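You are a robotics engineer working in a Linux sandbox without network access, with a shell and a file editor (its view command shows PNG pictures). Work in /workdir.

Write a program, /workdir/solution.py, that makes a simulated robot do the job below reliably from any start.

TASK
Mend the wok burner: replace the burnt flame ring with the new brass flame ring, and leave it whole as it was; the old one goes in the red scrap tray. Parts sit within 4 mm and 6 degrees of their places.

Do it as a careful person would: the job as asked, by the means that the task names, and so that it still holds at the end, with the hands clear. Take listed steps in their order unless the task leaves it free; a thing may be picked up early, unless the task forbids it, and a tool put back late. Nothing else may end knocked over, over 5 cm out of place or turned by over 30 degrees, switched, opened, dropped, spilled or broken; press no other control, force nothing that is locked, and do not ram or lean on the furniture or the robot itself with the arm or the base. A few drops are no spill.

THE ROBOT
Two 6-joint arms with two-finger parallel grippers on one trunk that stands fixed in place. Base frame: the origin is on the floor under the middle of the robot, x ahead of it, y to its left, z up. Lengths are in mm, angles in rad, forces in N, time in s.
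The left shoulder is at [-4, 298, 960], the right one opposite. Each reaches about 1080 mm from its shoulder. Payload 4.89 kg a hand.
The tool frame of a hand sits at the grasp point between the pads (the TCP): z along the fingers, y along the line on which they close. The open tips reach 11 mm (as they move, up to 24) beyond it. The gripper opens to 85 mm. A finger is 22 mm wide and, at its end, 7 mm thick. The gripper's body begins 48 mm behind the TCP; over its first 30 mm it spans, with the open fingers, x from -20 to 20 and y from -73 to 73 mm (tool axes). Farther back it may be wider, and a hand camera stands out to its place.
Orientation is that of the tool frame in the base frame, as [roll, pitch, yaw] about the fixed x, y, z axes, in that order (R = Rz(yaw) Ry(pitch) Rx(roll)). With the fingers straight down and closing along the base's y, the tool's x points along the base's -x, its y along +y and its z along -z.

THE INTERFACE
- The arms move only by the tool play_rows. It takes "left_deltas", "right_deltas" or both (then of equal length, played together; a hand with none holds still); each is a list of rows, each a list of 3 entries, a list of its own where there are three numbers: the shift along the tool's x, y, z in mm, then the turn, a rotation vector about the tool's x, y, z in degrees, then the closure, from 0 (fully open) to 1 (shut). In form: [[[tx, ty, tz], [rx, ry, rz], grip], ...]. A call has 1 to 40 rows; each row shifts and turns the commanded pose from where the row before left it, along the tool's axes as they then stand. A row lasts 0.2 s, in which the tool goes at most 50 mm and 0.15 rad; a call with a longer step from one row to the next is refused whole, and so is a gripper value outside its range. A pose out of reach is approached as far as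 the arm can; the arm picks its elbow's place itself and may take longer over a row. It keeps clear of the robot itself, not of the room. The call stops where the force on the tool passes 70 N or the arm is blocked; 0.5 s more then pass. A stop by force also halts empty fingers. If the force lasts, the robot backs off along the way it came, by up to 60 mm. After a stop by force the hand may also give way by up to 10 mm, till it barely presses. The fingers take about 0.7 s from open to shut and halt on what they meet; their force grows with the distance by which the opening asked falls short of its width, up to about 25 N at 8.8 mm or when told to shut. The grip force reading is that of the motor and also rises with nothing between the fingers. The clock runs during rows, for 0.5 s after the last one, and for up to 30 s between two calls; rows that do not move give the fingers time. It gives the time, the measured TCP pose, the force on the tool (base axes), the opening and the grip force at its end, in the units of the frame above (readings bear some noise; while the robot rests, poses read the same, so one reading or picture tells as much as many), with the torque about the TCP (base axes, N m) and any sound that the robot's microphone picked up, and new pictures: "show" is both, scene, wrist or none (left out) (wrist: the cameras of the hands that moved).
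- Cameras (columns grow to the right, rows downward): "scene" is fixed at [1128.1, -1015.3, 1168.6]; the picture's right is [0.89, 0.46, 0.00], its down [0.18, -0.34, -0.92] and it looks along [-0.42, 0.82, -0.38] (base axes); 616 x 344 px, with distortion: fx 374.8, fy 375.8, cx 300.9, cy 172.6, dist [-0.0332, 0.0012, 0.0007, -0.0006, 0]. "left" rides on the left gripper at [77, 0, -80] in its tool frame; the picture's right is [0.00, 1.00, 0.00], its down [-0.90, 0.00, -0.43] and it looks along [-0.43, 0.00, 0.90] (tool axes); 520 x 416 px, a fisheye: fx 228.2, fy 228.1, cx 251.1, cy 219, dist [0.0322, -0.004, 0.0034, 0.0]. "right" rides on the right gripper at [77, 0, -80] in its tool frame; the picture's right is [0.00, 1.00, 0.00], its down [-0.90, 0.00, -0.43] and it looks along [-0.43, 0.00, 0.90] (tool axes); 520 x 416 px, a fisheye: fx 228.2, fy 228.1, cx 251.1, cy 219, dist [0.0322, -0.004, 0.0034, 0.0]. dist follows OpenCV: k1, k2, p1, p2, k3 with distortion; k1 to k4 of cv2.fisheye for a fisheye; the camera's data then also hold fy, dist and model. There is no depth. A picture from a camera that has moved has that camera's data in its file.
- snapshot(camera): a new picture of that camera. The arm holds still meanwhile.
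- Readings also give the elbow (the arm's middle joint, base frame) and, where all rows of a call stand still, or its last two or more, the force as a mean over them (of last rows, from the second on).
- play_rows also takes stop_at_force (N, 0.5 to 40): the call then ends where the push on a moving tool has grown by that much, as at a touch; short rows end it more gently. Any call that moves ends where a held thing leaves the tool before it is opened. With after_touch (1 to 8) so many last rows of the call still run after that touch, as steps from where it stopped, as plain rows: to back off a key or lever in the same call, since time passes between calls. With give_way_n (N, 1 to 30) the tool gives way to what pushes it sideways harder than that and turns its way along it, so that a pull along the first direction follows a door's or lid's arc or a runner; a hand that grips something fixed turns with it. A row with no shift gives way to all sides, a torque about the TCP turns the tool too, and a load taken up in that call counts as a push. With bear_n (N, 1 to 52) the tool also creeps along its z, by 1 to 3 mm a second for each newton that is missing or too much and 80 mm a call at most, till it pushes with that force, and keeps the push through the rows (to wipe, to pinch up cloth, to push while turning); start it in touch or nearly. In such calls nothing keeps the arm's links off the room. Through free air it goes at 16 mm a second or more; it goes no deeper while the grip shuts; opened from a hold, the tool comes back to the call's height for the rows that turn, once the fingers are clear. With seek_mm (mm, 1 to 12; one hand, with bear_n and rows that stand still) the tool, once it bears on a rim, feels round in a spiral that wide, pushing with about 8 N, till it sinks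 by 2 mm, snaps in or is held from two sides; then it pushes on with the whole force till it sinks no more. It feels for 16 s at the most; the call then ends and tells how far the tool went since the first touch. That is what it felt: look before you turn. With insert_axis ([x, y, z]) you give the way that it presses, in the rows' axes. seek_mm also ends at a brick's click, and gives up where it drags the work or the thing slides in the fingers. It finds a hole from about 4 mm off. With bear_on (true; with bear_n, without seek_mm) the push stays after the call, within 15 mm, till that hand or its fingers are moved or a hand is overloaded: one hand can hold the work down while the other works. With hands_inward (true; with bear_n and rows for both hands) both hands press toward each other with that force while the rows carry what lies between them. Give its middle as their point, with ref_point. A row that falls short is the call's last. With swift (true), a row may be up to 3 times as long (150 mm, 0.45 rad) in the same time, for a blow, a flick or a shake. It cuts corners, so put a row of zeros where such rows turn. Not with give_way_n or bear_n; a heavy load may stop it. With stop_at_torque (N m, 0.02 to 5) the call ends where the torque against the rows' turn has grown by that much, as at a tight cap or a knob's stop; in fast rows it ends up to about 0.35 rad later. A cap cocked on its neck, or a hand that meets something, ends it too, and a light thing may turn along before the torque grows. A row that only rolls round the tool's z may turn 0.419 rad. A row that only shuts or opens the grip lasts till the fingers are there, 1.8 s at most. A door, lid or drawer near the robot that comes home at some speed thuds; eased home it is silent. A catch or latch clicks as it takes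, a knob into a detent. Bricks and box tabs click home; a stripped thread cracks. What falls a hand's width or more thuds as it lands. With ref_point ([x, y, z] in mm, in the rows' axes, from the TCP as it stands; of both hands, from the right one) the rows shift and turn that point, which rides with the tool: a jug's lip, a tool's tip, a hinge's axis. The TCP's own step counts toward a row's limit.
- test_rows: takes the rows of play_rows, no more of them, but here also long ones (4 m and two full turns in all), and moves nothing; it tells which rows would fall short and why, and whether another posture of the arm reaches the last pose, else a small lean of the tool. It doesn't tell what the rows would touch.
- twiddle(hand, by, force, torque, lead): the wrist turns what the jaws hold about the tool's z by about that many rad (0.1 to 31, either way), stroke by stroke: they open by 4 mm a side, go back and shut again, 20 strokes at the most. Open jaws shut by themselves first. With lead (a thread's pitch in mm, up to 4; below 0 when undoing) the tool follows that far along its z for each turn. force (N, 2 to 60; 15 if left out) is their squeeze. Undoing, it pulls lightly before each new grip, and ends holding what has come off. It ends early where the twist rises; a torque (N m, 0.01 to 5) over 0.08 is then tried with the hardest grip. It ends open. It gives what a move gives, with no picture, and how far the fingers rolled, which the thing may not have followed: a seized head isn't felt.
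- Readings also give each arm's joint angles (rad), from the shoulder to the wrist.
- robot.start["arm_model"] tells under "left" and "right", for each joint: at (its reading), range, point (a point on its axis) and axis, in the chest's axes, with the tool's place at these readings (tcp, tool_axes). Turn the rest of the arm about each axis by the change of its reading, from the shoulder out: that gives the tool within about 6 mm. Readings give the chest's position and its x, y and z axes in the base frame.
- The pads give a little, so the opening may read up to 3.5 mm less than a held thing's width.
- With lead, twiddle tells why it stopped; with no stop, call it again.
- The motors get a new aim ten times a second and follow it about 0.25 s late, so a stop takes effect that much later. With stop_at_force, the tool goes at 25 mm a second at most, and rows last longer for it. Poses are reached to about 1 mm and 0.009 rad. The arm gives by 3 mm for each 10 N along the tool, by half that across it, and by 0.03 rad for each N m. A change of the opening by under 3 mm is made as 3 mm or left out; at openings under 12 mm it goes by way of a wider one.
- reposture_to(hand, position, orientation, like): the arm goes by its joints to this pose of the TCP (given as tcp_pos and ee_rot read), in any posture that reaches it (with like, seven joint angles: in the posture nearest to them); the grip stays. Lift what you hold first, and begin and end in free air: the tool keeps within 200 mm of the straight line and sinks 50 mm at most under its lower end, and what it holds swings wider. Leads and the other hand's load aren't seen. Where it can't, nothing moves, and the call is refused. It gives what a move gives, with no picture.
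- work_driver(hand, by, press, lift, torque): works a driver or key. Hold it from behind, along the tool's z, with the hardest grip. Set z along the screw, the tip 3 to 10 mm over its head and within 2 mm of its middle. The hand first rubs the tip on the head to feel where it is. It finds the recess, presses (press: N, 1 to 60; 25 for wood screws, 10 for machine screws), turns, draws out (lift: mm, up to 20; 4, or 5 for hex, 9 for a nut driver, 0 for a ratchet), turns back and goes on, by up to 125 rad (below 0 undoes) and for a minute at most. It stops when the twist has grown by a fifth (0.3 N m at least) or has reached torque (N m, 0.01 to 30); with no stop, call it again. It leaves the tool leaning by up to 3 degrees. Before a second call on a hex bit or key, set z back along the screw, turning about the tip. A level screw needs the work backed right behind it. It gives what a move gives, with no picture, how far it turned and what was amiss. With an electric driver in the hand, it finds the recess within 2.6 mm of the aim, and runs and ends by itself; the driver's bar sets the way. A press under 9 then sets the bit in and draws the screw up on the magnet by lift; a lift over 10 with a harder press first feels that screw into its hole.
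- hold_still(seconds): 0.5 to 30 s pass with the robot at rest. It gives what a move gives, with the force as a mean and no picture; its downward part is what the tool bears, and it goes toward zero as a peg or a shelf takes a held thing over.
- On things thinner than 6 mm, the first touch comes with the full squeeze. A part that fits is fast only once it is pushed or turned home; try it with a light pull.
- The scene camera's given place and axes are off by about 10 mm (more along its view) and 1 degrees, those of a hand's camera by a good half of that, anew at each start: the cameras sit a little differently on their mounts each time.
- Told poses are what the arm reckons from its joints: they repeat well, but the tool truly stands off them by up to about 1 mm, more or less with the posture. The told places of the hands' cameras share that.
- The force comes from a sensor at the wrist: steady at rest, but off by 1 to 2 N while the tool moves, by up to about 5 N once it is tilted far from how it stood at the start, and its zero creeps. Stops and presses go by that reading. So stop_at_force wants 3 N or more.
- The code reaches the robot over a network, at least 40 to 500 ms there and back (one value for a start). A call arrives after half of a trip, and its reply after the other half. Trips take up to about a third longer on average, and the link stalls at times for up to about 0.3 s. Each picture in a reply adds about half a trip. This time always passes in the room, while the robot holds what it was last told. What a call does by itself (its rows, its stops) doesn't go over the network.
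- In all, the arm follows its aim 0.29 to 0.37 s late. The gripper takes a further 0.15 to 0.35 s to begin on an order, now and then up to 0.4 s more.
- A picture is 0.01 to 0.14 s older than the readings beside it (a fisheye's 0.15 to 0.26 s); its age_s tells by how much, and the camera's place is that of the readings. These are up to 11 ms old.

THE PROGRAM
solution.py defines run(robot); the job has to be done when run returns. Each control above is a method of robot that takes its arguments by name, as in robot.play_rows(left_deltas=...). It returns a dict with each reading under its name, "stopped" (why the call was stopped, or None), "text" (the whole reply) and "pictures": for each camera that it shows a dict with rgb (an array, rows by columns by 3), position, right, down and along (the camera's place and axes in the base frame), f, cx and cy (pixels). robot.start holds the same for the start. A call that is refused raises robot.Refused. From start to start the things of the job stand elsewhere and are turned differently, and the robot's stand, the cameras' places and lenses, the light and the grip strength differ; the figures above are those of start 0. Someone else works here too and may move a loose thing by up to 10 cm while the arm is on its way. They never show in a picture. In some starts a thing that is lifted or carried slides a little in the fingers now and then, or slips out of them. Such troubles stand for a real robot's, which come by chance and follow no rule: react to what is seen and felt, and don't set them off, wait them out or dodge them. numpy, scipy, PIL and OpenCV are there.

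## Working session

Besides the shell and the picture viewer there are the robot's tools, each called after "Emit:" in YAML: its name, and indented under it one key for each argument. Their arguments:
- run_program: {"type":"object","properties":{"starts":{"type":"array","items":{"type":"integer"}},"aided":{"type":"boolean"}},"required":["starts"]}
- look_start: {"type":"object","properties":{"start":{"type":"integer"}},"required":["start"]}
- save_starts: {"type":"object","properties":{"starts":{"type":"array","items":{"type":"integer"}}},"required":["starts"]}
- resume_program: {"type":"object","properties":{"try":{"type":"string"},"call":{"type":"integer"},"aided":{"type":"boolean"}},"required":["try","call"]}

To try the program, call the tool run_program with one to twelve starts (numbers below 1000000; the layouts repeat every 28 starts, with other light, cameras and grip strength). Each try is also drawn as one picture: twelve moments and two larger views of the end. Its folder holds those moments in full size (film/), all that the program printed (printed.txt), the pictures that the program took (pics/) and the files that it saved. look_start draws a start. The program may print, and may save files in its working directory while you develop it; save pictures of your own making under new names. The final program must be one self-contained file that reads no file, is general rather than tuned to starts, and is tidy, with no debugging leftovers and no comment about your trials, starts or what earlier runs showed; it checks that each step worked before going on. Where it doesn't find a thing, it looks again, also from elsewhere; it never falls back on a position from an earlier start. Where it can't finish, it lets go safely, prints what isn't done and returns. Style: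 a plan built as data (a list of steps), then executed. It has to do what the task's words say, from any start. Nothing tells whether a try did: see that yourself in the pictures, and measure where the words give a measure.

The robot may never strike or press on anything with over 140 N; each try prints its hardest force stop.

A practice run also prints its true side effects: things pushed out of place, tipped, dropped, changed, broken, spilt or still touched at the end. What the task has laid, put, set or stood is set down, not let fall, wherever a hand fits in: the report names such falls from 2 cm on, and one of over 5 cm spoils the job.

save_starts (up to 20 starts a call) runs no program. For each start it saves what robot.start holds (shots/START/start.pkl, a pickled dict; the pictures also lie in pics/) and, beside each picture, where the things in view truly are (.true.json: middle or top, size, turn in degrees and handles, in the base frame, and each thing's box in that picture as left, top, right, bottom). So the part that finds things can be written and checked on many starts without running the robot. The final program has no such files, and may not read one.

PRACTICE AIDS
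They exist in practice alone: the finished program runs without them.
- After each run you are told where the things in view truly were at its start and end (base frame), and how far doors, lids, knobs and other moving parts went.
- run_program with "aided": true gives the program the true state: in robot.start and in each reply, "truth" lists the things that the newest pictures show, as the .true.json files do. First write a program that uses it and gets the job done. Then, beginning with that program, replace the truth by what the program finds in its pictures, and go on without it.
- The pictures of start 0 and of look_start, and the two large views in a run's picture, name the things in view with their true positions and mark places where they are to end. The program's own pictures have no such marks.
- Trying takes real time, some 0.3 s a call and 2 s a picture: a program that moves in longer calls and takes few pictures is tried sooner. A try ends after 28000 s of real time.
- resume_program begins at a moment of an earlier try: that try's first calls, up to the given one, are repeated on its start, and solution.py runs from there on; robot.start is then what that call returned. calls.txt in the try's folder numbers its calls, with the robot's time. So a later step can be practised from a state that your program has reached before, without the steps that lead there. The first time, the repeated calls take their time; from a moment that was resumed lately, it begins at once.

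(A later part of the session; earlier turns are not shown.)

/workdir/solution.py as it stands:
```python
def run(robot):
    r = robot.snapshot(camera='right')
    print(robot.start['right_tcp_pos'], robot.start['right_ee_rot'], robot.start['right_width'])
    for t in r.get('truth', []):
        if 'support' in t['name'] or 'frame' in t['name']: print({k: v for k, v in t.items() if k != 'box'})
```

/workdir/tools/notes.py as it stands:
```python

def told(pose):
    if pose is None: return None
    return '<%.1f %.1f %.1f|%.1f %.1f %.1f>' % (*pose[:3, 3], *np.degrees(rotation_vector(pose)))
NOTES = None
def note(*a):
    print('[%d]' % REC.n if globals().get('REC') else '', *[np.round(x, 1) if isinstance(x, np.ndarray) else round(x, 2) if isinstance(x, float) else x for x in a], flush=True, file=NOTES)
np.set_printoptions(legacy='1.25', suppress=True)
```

```bash
cd /workdir && ls src tmp | head -120 && cat build.sh && grep -v 030_start6 tmp/h1.txt | sort -g -r | head -20; wc -l src/*
```

```text
src:
a_head.py
b_shapes.py
c_vision.py
d_arm.py
e_grasps.py
f_cell.py
g_job.py

tmp:
G.json
G2.json
a.png
b.png
bak1
bak2
bak3
bak4
bak5
c1.py
c1.txt
c1_0.txt
c1_1.txt
cases20.pkl
collect.py
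collect.txt
dev_keep.py
drop.py
drop2.py
drops.py
ds
ds.py
e.py
e1.py
e2.py
e3.py
e4.py
e5.py
e6.py
e7.py
e_tidy.py
final_try.py
final_v1.py
g1.py
g2.py
g3.py
gather.py
h1.py
h1.txt
h1_0.txt
h1_1.txt
h2.py
held_014_start0.pkl
held_014_start1.pkl
held_016_start10.pkl
held_016_start15.pkl
held_016_start6.pkl
k1.py
k2.py
lay.py
lay_poses.pkl
light.py
m.py
m1.py
m2.py
map.py
mount.py
moved.py
mv.py
mv0.txt
mv1.txt
near.py
o0
o0.txt
o1
o1.txt
o2.txt
p2.py
q.py
q10.py
q11.py
q3.py
q4.py
q5.py
q6.py
q7.py
q8.py
q9.py
r1.py
r2.py
r3.py
r4.py
r40.py
r41.py
r42.py
r43.py
r5.py
rb.py
rc.py
rest.pkl
s1.py
s2.py
s3.py
s4.py
s5.py
seekdump.py
side.py
sk.py
skew.py
sv_0.pkl
sv_1.pkl
sv_10.pkl
sv_11.pkl
sv_12.pkl
sv_13.pkl
sv_14.pkl
sv_15.pkl
sv_16.pkl
sv_17.pkl
sv_2.pkl
#!/bin/bash
cd /workdir
if [ "$1" = final ]; then cat src/*.py | grep -v '# dev$' > solution.py
else cat src/*.py tools/notes.py $1 tools/rec.py > solution.py; fi
python -c "import ast;ast.parse(open('solution.py').read())" && wc -l solution.py
  1.2  0.8 032_start35 248 12 2 24.1 0.5 <-1.8 0.6 1.7|0.3 0.9 0.1> old <-0.7 0.4 0.5|0.3 0.1 0.1> [] 3.1s
  1.1  2.8 032_start29 251 12 1 42.9 0.68 <-1.0 0.1 -0.5|-0.2 1.7 0.1> old <0.7 0.3 -1.5|-0.0 -1.1 0.0> [] 1.7s
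  0.8  0.6 030_start4 265 23 2 27.2 0.63 <-0.5 -4.7 -0.3|-3.3 7.2 1.0> old <-1.1 -4.6 0.6|-2.7 7.2 1.2> [([-1.0, -4.0, -1.0], 95, 86)] 4.6s
  0.4  0.0 030_start4 78 12 2 47.8 0.72 <-0.4 0.2 -0.1|-0.1 0.3 -0.0> old <-0.1 0.2 -0.4|-0.1 0.2 0.0> [([-0.0, -0.0, -0.0], 1, 0)] 2.9s
  0.2  1.6 021_start49 259 12 2 34.2 0.57 <-1.5 -0.3 -0.2|-0.3 1.4 0.4> old <-0.1 0.1 -0.4|-0.2 -0.2 0.1> [] 2.7s
  0.2  0.1 033_start6 363 12 2 41.1 0.67 <-0.3 0.2 0.1|-0.3 -0.4 -0.0> old <-0.3 0.2 0.2|-0.4 -0.5 -0.0> [([-1.0, -0.0, -0.0], 0, 0)] 2.9s
  0.0  0.0 035_start40 75 12 1 60.9 0.82 <-0.3 0.1 -0.1|0.1 -0.0 0.1> old <-0.3 0.1 -0.1|0.1 -0.0 0.1> [([-0.0, 1.0, -0.0], 0, 1)] 0.0s
  0.0  0.0 035_start40 54 12 2 53.3 0.76 <-0.6 0.1 0.0|-0.0 0.1 0.2> old <-0.6 0.1 0.0|-0.0 0.1 0.2> [([1.0, 1.0, 0.0], 0, 0)] 2.4s
  0.0  0.0 035_start40 50 12 1 53.0 0.75 <-0.6 0.1 0.0|-0.0 0.0 0.1> old <-0.6 0.1 0.0|-0.0 0.0 0.1> [([1.0, 1.0, -0.0], 0, 0)] 1.4s
  0.0  0.0 035_start40 30 12 2 53.9 0.76 <-0.4 0.2 0.4|0.1 0.0 0.2> old <-0.4 0.2 0.4|0.1 0.0 0.2> [([1.0, 1.0, -1.0], 1, 1)] 2.8s
  0.0  0.0 035_start40 26 12 1 56.3 0.78 <0.0 -0.0 -0.1|-0.0 -0.5 0.1> old <0.0 -0.0 -0.1|-0.0 -0.5 0.1> [([0.0, 1.0, -1.0], 0, 1)] 1.7s
  0.0  0.0 035_start37 79 12 2 48.2 0.77 <0.2 0.4 15.4|0.2 0.3 -0.0> old <0.2 0.4 15.4|0.2 0.3 -0.0> [([0.0, 1.0, -0.0], 0, 0)] 3.0s
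  0.0  0.0 035_start37 75 12 1 50.5 0.79 <0.3 0.3 15.1|0.1 0.3 -0.0> old <0.3 0.3 15.1|0.1 0.3 -0.0> [([0.0, 1.0, -0.0], 0, 0)] 1.8s
  0.0  0.0 035_start37 55 12 2 55.3 0.79 <0.2 0.6 -0.7|0.2 0.5 -0.0> old <0.2 0.6 -0.7|0.2 0.5 -0.0> [([-0.0, -0.0, -1.0], 0, 0)] 3.0s
  0.0  0.0 035_start37 51 12 1 54.7 0.79 <-0.2 0.5 -0.3|0.1 0.5 -0.0> old <-0.2 0.5 -0.3|0.1 0.5 -0.0> [([0.0, 1.0, -1.0], 1, 1)] 1.9s
  0.0  0.0 035_start37 348 12 2 40.5 0.66 <-0.1 0.5 -0.2|0.3 -0.2 0.0> old <-0.1 0.5 -0.2|0.3 -0.2 0.0> [([-0.0, 0.0, -1.0], 0, 1)] 3.0s
  0.0  0.0 035_start37 344 12 1 46.3 0.71 <-0.0 0.4 -0.1|0.1 0.0 0.0> old <-0.0 0.4 -0.1|0.1 0.0 0.0> [([-0.0, -0.0, -0.0], 0, 0)] 1.7s
  0.0  0.0 035_start37 325 12 2 20.6 0.5 <1.2 1.0 -1.5|0.0 0.1 0.1> old <1.2 1.0 -1.5|0.0 0.1 0.1> [([1.0, -2.0, -2.0], 1, 0)] 3.1s
  0.0  0.0 035_start37 321 12 1 28.9 0.55 <0.6 0.6 -0.7|-0.1 0.3 -0.0> old <0.6 0.6 -0.7|-0.1 0.3 -0.0> [([1.0, -1.0, -1.0], 1, 0)] 1.8s
  0.0  0.0 035_start37 301 12 2 37.3 0.64 <-0.8 0.5 0.6|-0.2 -0.7 -0.1> old <-0.8 0.5 0.6|-0.2 -0.7 -0.1> [([1.0, -0.0, -0.0], 1, 0)] 3.0s
   99 src/a_head.py
  273 src/b_shapes.py
  366 src/c_vision.py
  129 src/d_arm.py
  151 src/e_grasps.py
  301 src/f_cell.py
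  506 src/g_job.py
 1825 total
```

```bash
cd /workdir && cat src/g_job.py
```

```text
# ---------------------------------------------------------------- handling the parts

class Fitter(Bench):
    """Takes parts up and puts them in their places."""

    HOVER = 45.0
    ROUND_VIEWS = [(260, -1.7, 0.15), (300, 0, 0), (250, 0.4, 0.5), (260, 1.7, 0.15)]
    CLOSE_VIEWS = [(190, 2.4, 0.1), (190, 0.8, 0.25), (190, -0.5, 0), (190, -2, 0.25)]
    OFFSETS = [(0, 0), (0, 0.9), (0, -0.9), (2.5, 0), (-2.5, 0), (0, 1.8), (0, -1.8), (2.5, 1),
               (-2.5, -1), (2.5, -1), (-2.5, 1), (5, 0), (-5, 0)]

    def __init__(self, robot):
        super().__init__(robot)
        self.first_down = None
        self.slots = [Place('in the slotted block', self.block, [slot, slot @ turn(z=np.pi)], 20)
                      for slot in SLOTS]
        self.sockets = [Place('back in its socket', self.frame, [socket], 20) for socket in SOCKETS]
        ring_seat = Place('on the burner', self.frame, [RING_SEAT], 7, any_yaw=True)
        self.homes = {SUPPORT: self.slots + self.sockets,
                      BURNT_RING: [ring_seat],
                      BRASS_RING: [ring_seat],
                      SHIELD: [Place('back on the burner', self.frame, [SHIELD_SEAT], 16)],
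                      CAP: [Place('back on the burner', self.frame, [CAP_SEAT], 9)]}

    # -- choosing

    def room_for(self, tool, grasp, part, less=0.0):
        """The room to spare round the open hand on its way down to this pose; 0 if there is none.

        More is asked for before a part is taken than when it is in the hand already.
        """
        needed, spare, above = (0.3, 0, 30) if self.load else (1.5, 6, 80)
        if not (self.reaches(tool, spare) and self.reaches(raised(tool, above), spare)):
            return 0.0
        room = np.inf
        for distance in (0, 12, 25, self.HOVER):
            room = min(room, self.clearance(backed(tool, distance), grasp.opening, part, 4.0))
            if room < needed - less:
                return 0.0
        return room

    def wrist_turn(self, tool, other):
        return abs(self.arm.swing(tool)[0] - self.arm.swing(other)[0])

    def goal_for(self, part, grasp, place, coming_from):
        """The best of the place's poses for a part in this grasp, or None."""
        hold = inverse(part.local) if self.load else grasp.pose
        for pose in place.poses:
            goals = [pose @ turn(z=yaw) for yaw in (circle(24) if place.any_yaw else [0])]
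            options = [(goal, place.in_base(goal) @ hold) for goal in goals]
            options.sort(key=lambda option: self.wrist_turn(option[1], coming_from))
            for goal, tool in options:
                if self.room_for(tool, grasp, part):
                    return goal
        return None

    def grasp_for(self, part, place):
        """The best grasp that serves both where the part is and where it is to go, or None."""
        if self.load:
            serves = ((self.trust > 0 or not place.depth)
                      and self.goal_for(part, self.grasp, place, self.arm.aim) is not None)
            return self.grasp if serves else None
        best, least, hopeless = None, np.inf, set()
        for grasp in grasps_of(part.shape):
            if grasp.cost > least:
                break
            tool = part.pose @ grasp.pose
            room = 0 if grasp.kind in hopeless else self.room_for(tool, grasp, part)
            if not room:
                continue
            goal = self.goal_for(part, grasp, place, tool)
            if goal is None:
                hopeless.update([grasp.kind] * place.any_yaw)
                continue
            turning = (self.wrist_turn(tool, self.arm.aim) / 2
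                       + self.wrist_turn(tool, place.in_base(goal) @ grasp.pose))
            cost = grasp.cost + 0.05 * turning + 0.5 / room
            if cost < least:
                best, least = grasp, cost
        return best

    def loose_grasp_for(self, part):
        """The best grasp that at least gets a part away from where it lies, however tight."""
        grasps = sorted(loose_grasps(part), key=lambda grasp: grasp.cost)
        for (margin, less), grasp in product(((10, 0), (7, 1), (7, 3)), grasps):
            tool = part.pose @ grasp.pose
            grasp = replace(grasp, opening=min(int(grasp.width) + margin, 85))
            if (self.reaches(tool) and self.clearance(tool, grasp.width, part, 8.0) > 0.5 - less
                    and self.room_for(tool, grasp, None, less)):
                return grasp
        raise Failure(f'the fingers cannot get at the {part.name}')

    def free_spots(self, part, wanted, near):
        """Free spots for a part on the table, some way apart.

        First come those near a point that are within easy reach and have the wanted room.
        """
        others = [thing.skin for thing in self.scene if thing is not part]
        grid = np.mgrid[-600:600:10, -350:350:10, 0:1].reshape(3, -1).T
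        spots, radius = carry(self.table.pose, grid), part.shape.radius
        room = cKDTree(np.vstack(others)[:, :2]).query(spots[:, :2])[0] - radius
        edge = (TABLE_TOP.high - abs(grid))[:, :2].min(1) - radius
        stretch = abs(np.linalg.norm((spots - self.arm.base)[:, :2], axis=1) - 580)
        too_far_back = grid[:, 1] - radius - 75
        lacks = np.maximum([wanted - room, wanted + 60 - edge, stretch - 210, too_far_back], 0)
        cost = np.linalg.norm(spots - near, axis=1) + (20, 3, 10, 10) @ lacks
        free = (room > 10) & (edge > 15) & (stretch < 250 + radius)
        while free.any():
            spot = spots[free][cost[free].argmin()]
            free &= np.linalg.norm(spots - spot, axis=1) > 25
            yield spot

    def handy_spot(self, part):
        """A spot on the table at which the hand can get at a part from many sides."""
        ahead = unit((self.table.middle - self.arm.base) * (1, 1, 0))
        for spot in self.free_spots(part, 85, self.arm.base + 600 * ahead):
            return spot
        raise Failure('there is no room on the table')

    def aside(self, part):
        """A place on the table for a round part."""
        spots = self.free_spots(part, max(110 - part.shape.radius, 35), self.frame.middle)
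        poses = [shift(*spot[:2]) @ part.shape.rests[0] for spot in islice(spots, 20)]
        return Place('aside', None, poses, any_yaw=True)

    def stops_for(self, part):
        """Places where a part can be set down to be taken anew."""
        others = [support for support in self.supports if support is not part]
        stops = [place for place in self.homes[SUPPORT]
                 if part.shape is SUPPORT and not any(map(place.holds, others))]
        spot = self.handy_spot(part)
        for rest, yaw in product(part.shape.rests, circle(8)):
            pose = shift(*spot[:2]) @ turn(z=yaw) @ rest
            stops.append(Place('on the table', None, [pose], any_yaw=not part.shape.period))
        return stops

    def route(self, part, place):
        """The grasp and the next stop on the way to the place that needs the fewest regrasps."""
        def kinds(stop):
            if stop not in usable:
                load, self.load = self.load, None
                samples = {grasp.kind: grasp for grasp in grasps_of(part.shape)}.values()
                lenient = replace(stop, any_yaw=not part.shape.period)
                usable[stop] = {grasp.kind for grasp in samples
                                if self.goal_for(part, grasp, lenient, self.arm.aim) is not None}
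                self.load = load
            return usable[stop]

        level, spare, usable = [place], None, {}
        while level:
            for stop in level:
                grasp = self.grasp_for(part, stop)
                if grasp:
                    return grasp, stop
            if spare is None:
                spare = [stop for stop in self.stops_for(part) if stop is not place]
            onward = set().union(*map(kinds, level))
            level = [stop for stop in spare if kinds(stop) & onward]
            spare = [stop for stop in spare if stop not in level]
        return None, None

    # -- seeing the parts

    def fit_seated(self, part, pictures):
        """Fits a part that rests on something; in a fitting place it may be wedged askew."""
        seats = [pose for home in self.homes[part.shape] for pose in home.poses
                 if home.on is part.parent and part.shape.alike(pose, part.local, 20, 0.5)]
        sides = [turn(z=a) for a in circle(2 if part.shape.period else 6)]
        askew = [seat @ side @ shift(12 * lean, 0, 40 * lean) @ turn(y=lean) @ side.T
                 for seat, side, lean in product(seats, sides, (0.12, 0.22))]
        fitted = []
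        for poses, doubt in (([part.local, *seats], 0.0), (askew, 0.06)):
            for pose in poses:
                part.local = pose
                fitted.append((self.fit_resting(part, pictures) - doubt, part.local))
        score, part.local = max(fitted, key=lambda item: item[0])
        note('   seated', [round(s, 2) for s, _ in fitted])  # dev
        return score

    def confirm(self, part, pictures):
        """Raises a mishap unless the pictures show the part about where it is thought to be."""
        if part.parent is not None and not self.keep_track(part.root, pictures):
            raise Mishap(f'the {part.root.name} has been moved')
        former = part.pose  # dev
        if part.parent is None:
            score = self.fit_standing(part, pictures, 2.0)
        else:
            score = self.fit_seated(part, pictures)
        note('confirm', part.name, round(score, 2), told(inverse(former) @ part.pose))  # dev
        if score < (0.3 if part.parent is self.table else 0.4):
            self.lost = part
            raise Mishap(f'the {part.name} is not where it should be')

    def fit_held(self, pictures):
        """Finds the load in the fingers, in which it may have slid down or turned.

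        Only edges that stay put from picture to picture count, since the background does not.
        """
        stills = [picture.from_hand() for picture in pictures]
        part, last_down = Thing(self.load.name, self.load.shape), -pictures[-1].tool[2, :3]
        count = 1 + int(angle_between(last_down, self.first_down) / 0.12)
        downs = map(unit, np.linspace(last_down, self.first_down, count))
        by_faces = part.shape is SUPPORT and self.grasp.width < 14
        spread = (1, 0.5, 2, 0.004, 0.03, 0.004) if by_faces else (2, 1, 2, 0.04, 0.04, 0.01)
        swivels = [(0, 0), *product((0.13, -0.13, 0.27, -0.27), (0, 25, 50))]
        best = -np.inf
        for (angle, lever), slide, down in product(swivels, range(0, 33, 4), downs):
            pivot = lever * down
            part.local = shift(*slide * down + pivot) @ turn(y=angle) @ shift(*-pivot) @ self.gripped
            fit(stills, [part], [(part, shift(*pivot), spread)])
            points, tangents = visible_edges(stills[0], [part], [part])
            shown = np.prod([still.bears_out(points, tangents) + 0.05 for still in stills], axis=0)
            shown, weights = shown ** (1 / len(stills)), 1 + 1.5 * tangents[:, 1] ** 2
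            change = part.local @ inverse(self.gripped)
            moved = carry(change, pivot) - pivot
            along = moved @ down
            odd = (np.linalg.norm(moved - along * down) / 1.5,
                   np.linalg.norm(rotation_vector(change)) / 0.035)
            doubt = 4 * min(abs(along) / 3, 1) + 2 * np.log1p(np.square(odd)).sum()
            merit = (shown - 0.3) @ weights - doubt
            if merit > best:
                best, self.load.local = merit, part.local
                share = shown @ weights / (weights.sum() + 5)  # dev
            if merit > 60:
                break
        note('held', part.name, len(pictures), round(best, 1), round(share, 2), told(self.load.local @ inverse(self.gripped)))  # dev

    def seek(self, part, pictures, centre, half, hints):
        """Seeks a part that may lie any way near the centre, or at one of the hinted poses.

        Tells how well the pictures agree with the best pose, and leaves the part in it.
        """
        def could_rest(pose, slack=4.5):
            gap = min(self.gap(part, pose), carry(pose, shape.skin)[:, 2].min() - TABLE)
            return self.on_table(pose[:3, 3]) and abs(gap) < slack

        def weigh(pose, parent, bonus=0.0):
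            part.put(pose, parent)
            (self.fit_resting if parent else self.fit_standing)(part, bare, 3.5)
            own = missing = 0
            for picture, rest in zip(pictures, bare):
                edges = visible_edges(picture, [part], self.scene)
                own += rest.bears_out(*edges).sum()
                missing += (1 - picture.bears_out(*edges)).sum()
            if could_rest(part.pose, 3.0):
                total = own + missing
                fitted.append((own - (0.3 - bonus) * total, own / (total + 20), part.pose, parent))
            note('      try', round(own - (0.3 - bonus) * (own + missing)), round(own / (own + missing + 20), 2), bonus, could_rest(part.pose, 3.0), told(part.pose))  # dev

        part.parent = part.local = None
        bare = [picture.without(self.scene, [self.leaflet]) for picture in pictures]
        shape, fitted = part.shape, [(0.0, 0.0, hints[0], self.table)]
        for pose in hints:
            if np.all(abs(pose[:2, 3] - centre[:2]) < half):
                weigh(pose, self.table, 0.02)
        evidence = Evidence(bare, centre, half, 4.0)
        for pose in evidence.candidates(part, [part], shape.rests, 6, could_rest):
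            weigh(pose, None, 0.05)
        if max(fitted, key=lambda item: item[0])[1] < 0.62:
            evidence = Evidence(bare, centre, half, 5.0, levels=18)
            for pose in evidence.candidates(part, [part], shape.leanings(), 18, could_rest):
                weigh(pose, self.table)
        self.fitted = fitted  # dev
        _, score, pose, parent = max(fitted, key=lambda item: item[0])
        part.put(pose, parent)
        note('seek', part.name, round(_), round(score, 2), parent and parent.name, told(pose))  # dev
        return score

    def recover(self):
        """Finds the part that has gone astray, looking ever farther from where it was last."""
        part, near = self.lost, self.lost.middle
        homes = [home.in_base(pose) for home in self.homes[part.shape] for pose in home.poses]
        hints = [part.pose, *homes]
        tiles = carry(self.table.pose, list(product(range(-440, 441, 220), (-220, 0, 220), [0])))
        for centre in [near, *sorted(tiles, key=lambda tile: np.linalg.norm(tile - near))]:
            part.parent = part.local = None
            pictures = self.views(np.r_[centre[:2], TABLE + 40], self.ROUND_VIEWS)
            self.review(pictures)
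            if len(pictures) > 2 and self.seek(part, pictures, centre, 150, hints) > 0.35:
                pictures = (pictures + self.views(part.middle, self.CLOSE_VIEWS))[-5:]
                if self.seek(part, pictures, part.middle, 75, [part.pose] + hints) > 0.41:
                    if not part.shape.period:
                        yaw = bearing((inverse(part.pose) @ hints[0])[:, 0])
                        part.local = part.local @ turn(z=yaw)
                    self.lost = None
                    return
        raise Failure(f'the {part.name} is not to be found')

    # -- taking and placing

    def way_out(self, part):
        """The shift that gets a part clear: straight up, unless it has fallen under something."""
        def room(way):
            stages = [*np.outer((0.25, 0.5, 0.75, 1), way), way + 25 * UP]
            return min(-1.5, *(self.gap(part, shift(*stage) @ part.pose) for stage in stages))

        if part.parent not in (None, self.table):
            return 30 * UP
        slants = product(((15, 0, 25), (35, 0, 12)), circle(12))
        return max([30 * UP, *(carry(turn(z=a), way) for way, a in slants)], key=room)

    def take(self, part, grasp):
        self.arm.asked_opening = grasp.opening
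        self.travel(backed(part.pose @ grasp.pose, self.HOVER))
        self.confirm(part, [self.look()])
        note('take', part.name, grasp.kind and np.round(grasp.kind, 2), round(grasp.width), round(self.arm.swing(self.arm.aim)[0], 2))  # dev
        tool, way_out = part.pose @ grasp.pose, self.way_out(part)
        self.go(backed(tool, self.HOVER - 10), step=10.0)
        if self.feel((tool - self.arm.aim)[:3, 3]) > 1.5:
            raise Mishap(f'the fingers met something at the {part.name}')
        self.arm.rest()
        self.arm.set_opening(0)
        note('grip', self.arm.opening, self.arm.force, told(inverse(tool) @ self.arm.measured), way_out)  # dev
        if not -(4 if grasp.kind else grasp.width / 2) < self.arm.opening - grasp.width < 3:
            self.arm.set_opening(grasp.opening)
            raise Mishap(f'the fingers missed the {part.name}')
        miss = (tool[:3, 3] - self.arm.position) @ tool[:3, :3] * (1, 0, 1)
        self.load, self.gripped = part, shift(*miss) @ inverse(grasp.pose)
        self.grasp = grasp if grasp.kind else replace(grasp, width=self.arm.opening)
        self.trust, self.first_down = 3 * bool(grasp.kind), -tool[2, :3]
        part.parent, part.local = self.hand, self.gripped
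        if self.feel(way_out, force=25.0) > 1:
            self.feel((tool - self.arm.aim)[:3, 3] - UP, force=40.0)
            self.let_go(self.table)
            self.lost = part
            raise Mishap(f'the {part.name} is stuck')

    def line_up(self, place):
        """Brings the load over its place, by sight of both, and gives its goal there."""
        part = self.load
        goal = self.goal_for(part, self.grasp, place, self.arm.aim)
        if goal is None:
            raise Mishap(f'the {part.name} cannot get to its place as it is held')
        pictures = []
        for sideways, height, needed in ((14, 75, 0.3), (-14, 37, self.FOUND)):
            tool = place.in_base(goal) @ inverse(part.local)
            self.travel(raised(tool, height) @ shift(y=sideways))
            pictures.append(self.look())
            self.fit_held(pictures)
            if not self.keep_track(place.on, pictures, needed):
                raise Mishap(f'the {place.on.name} has been moved')
        return goal

    def steer_to(self, tool):
        """Makes good what the joints' friction has left of the level way to the pose."""
        self.arm.rest()
        for _ in range(2):
            miss = (tool[:3, 3] - self.arm.position) * (1, 1, 0)
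            note('   steer', miss)  # dev
            if np.linalg.norm(miss) < 0.55:
                break
            if np.linalg.norm(miss) > 5:
                raise Mishap('the arm does not get there')
            self.go(shift(*miss * 0.7) @ self.arm.aim)

    def lower_into(self, place, goal, offset):
        """Lowers the load by feel, that far off its goal, and tells whether it went home."""
        seat = place.in_base(goal)
        tool = shift(*seat[:3, :2] @ offset) @ seat @ inverse(self.load.local)
        self.go(raised(tool, 37), step=10.0)
        if not self.feel((place.depth + 5 - 37) * UP) and place.depth:
            self.steer_to(tool)
        beyond, slack = (5, 2.5) if place.depth else (25, 9 if self.trust > 0 else 37)
        for force in (5.0, 14.0):
            free = self.arm.force  # dev
            self.feel((tool[2, 3] - beyond - self.arm.aim[2, 3]) * UP, force, step=1.5)
            short = self.arm.aim[2, 3] - tool[2, 3]
            note('lower', offset, round(short, 1), 'F', (self.arm.force - free) @ seat[:3, :3], 'at', (self.arm.position - (seat @ inverse(self.load.local))[:3, 3]) @ seat[:3, :3])  # dev
            if not 2.5 < short < place.depth - 2:
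                break
        if 0.1 - beyond < short < slack:
            return True
        if short > place.depth + 6:
            raise Mishap(f'the {self.load.name} has touched too soon')
        self.go(raised(tool, 50), step=12.0)
        return False

    def let_go(self, on):
        part, self.load = self.load, None
        part.put(part.pose, on)
        self.arm.set_opening(self.grasp.opening)
        self.go(backed(self.arm.aim, self.HOVER), step=12.0)

    def set_down(self, place):
        """Puts the load in the place, trying close by if it lands on the rim."""
        part = self.load
        for offset in self.OFFSETS if place.depth else [(0, 0)]:
            goal = self.line_up(place)
            if self.lower_into(place, goal, offset):
                self.let_go(place.on)
                part.local = goal
                self.confirm(part, [self.look()])
                return
        self.trust = 0
        raise Mishap(f'the {part.name} does not go down into its place')

    def lay_down(self):
        """Sets the load on the table as it hangs, and leaves it to settle.

        A support that is upside down is tipped, so that it settles on its side.
        """
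        part, spot = self.load, self.handy_spot(self.load)
        heading = self.arm.swing(self.arm.aim)[0] - self.arm.posture(self.arm.aim)[0]
        above = shift(*spot + 150 * UP)
        axes = fingers_down(heading + self.arm.posture(above @ fingers_down())[0])
        hanging = axes @ part.local
        if part.shape is SUPPORT and tilt(hanging) > 2.2:
            axes = turn(*0.45 * unit(np.cross(hanging[:3, 1], UP))) @ axes
        self.travel(above @ shift(*-carry(axes @ part.local, part.shape.middle)[:2]) @ axes)
        self.feel(-150 * UP)
        self.let_go(self.table)
        self.lost = part

    def back_off(self):
        """Draws the hand back from whatever it has met and takes a new look at the table."""
        self.go(backed(self.arm.aim, 50), step=12.0)
        if not self.lost:
            self.review(self.views(np.r_[self.arm.aim[:2, 3], TABLE], [(360, 0, 0)]))

    def advance(self, part, place):
        """Brings the part to its place, or to somewhere from which that can be done."""
        grasp, stop = self.route(part, place)
        note('route', stop and stop.name, grasp and grasp.kind and np.round(grasp.kind, 2), stop and told(stop.poses[0]))  # dev
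        if not self.load:
            self.take(part, grasp or self.loose_grasp_for(part))
        elif not stop:
            self.lay_down()
        if stop:
            self.set_down(stop)

    def do(self, step):
        """Works at the step till the part is seen in its place."""
        part, upset, unseen = step.part, False, step.look_first
        for _ in range(20):
            try:
                if upset:
                    self.back_off()
                if self.lost:
                    self.recover()
                elif unseen:
                    self.confirm(part, self.views(part.middle, self.CLOSE_VIEWS[1:3]))
                upset = unseen = False
                if not self.load and step.is_done():
                    part.put(part.pose, step.place and step.place.on)
                    return
                undone = [earlier for earlier in step.needs if not (self.load or earlier.is_done())]
                if undone:
                    self.do(undone[0])
                else:
                    self.advance(part, step.place or self.aside(part))
                    unseen = not self.load and (step.look_first or not step.is_done())
            except Mishap as mishap:
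                note('MISHAP', mishap)  # dev
                print(f'Trying again, as {mishap}.')
                upset, self.trust = True, self.trust - 1
                if part.parent is self.table:
                    self.lost = part
        raise Failure(f'the {part.name} does not get to its place')

    def withdraw(self):
        """Sets down whatever is still in the hand and takes the hand clear."""
        for _ in range(3):
            with suppress(Failure, Mishap, self.robot.Refused):
                if self.load:
                    self.lay_down()
                if self.arm:
                    self.go(raised(self.arm.aim, max(TABLE + 260 - self.arm.aim[2, 3], 1)))
                return

    # -- the plan

    def plan(self):
        """The steps of the job, in their order."""
        spots = sorted(product((0, -6, 6, -12, 12), (0, -11, 11, -22, 22)), key=np.linalg.norm)
        floor = [shift(x, y, TRAY_FLOOR - TABLE) @ rest
                 for rest in BURNT_RING.rests for x, y in spots]
        in_tray = Place('in the scrap tray', self.tray, floor, any_yaw=True)
        covers = self.shield, self.cap

        storing = [Step(support, slot) for support, slot in zip(self.supports, self.slots)]
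        uncovering = [Step(cover) for cover in reversed(covers)]
        scrapping = [Step(self.burnt_ring, in_tray)]
        renewing = [Step(self.brass_ring, *self.homes[BRASS_RING])]
        covering = [Step(cover, *self.homes[cover.shape], needs=storing) for cover in covers]
        restoring = [Step(support, socket, needs=covering)
                     for support, socket in zip(self.supports, self.sockets)][::-1]
        checking = [replace(step, look_first=True) for step in scrapping + covering + restoring]
        return storing + uncovering + scrapping + renewing + covering + restoring + checking


def run(robot):
    fitter = Fitter(robot)
    steps = fitter.plan()
    try:
        fitter.survey()
        while steps:
            note('==', steps[0])  # dev
            fitter.do(steps[0])
            del steps[0]
    except (Failure, Mishap, robot.Refused) as trouble:
        note('FAIL', trouble)  # dev
        left = [step for step in steps if not step.look_first] or steps
        print(f'Stopped: {trouble}. Not done: {"; ".join(map(str, left))}.')
    fitter.withdraw()
```

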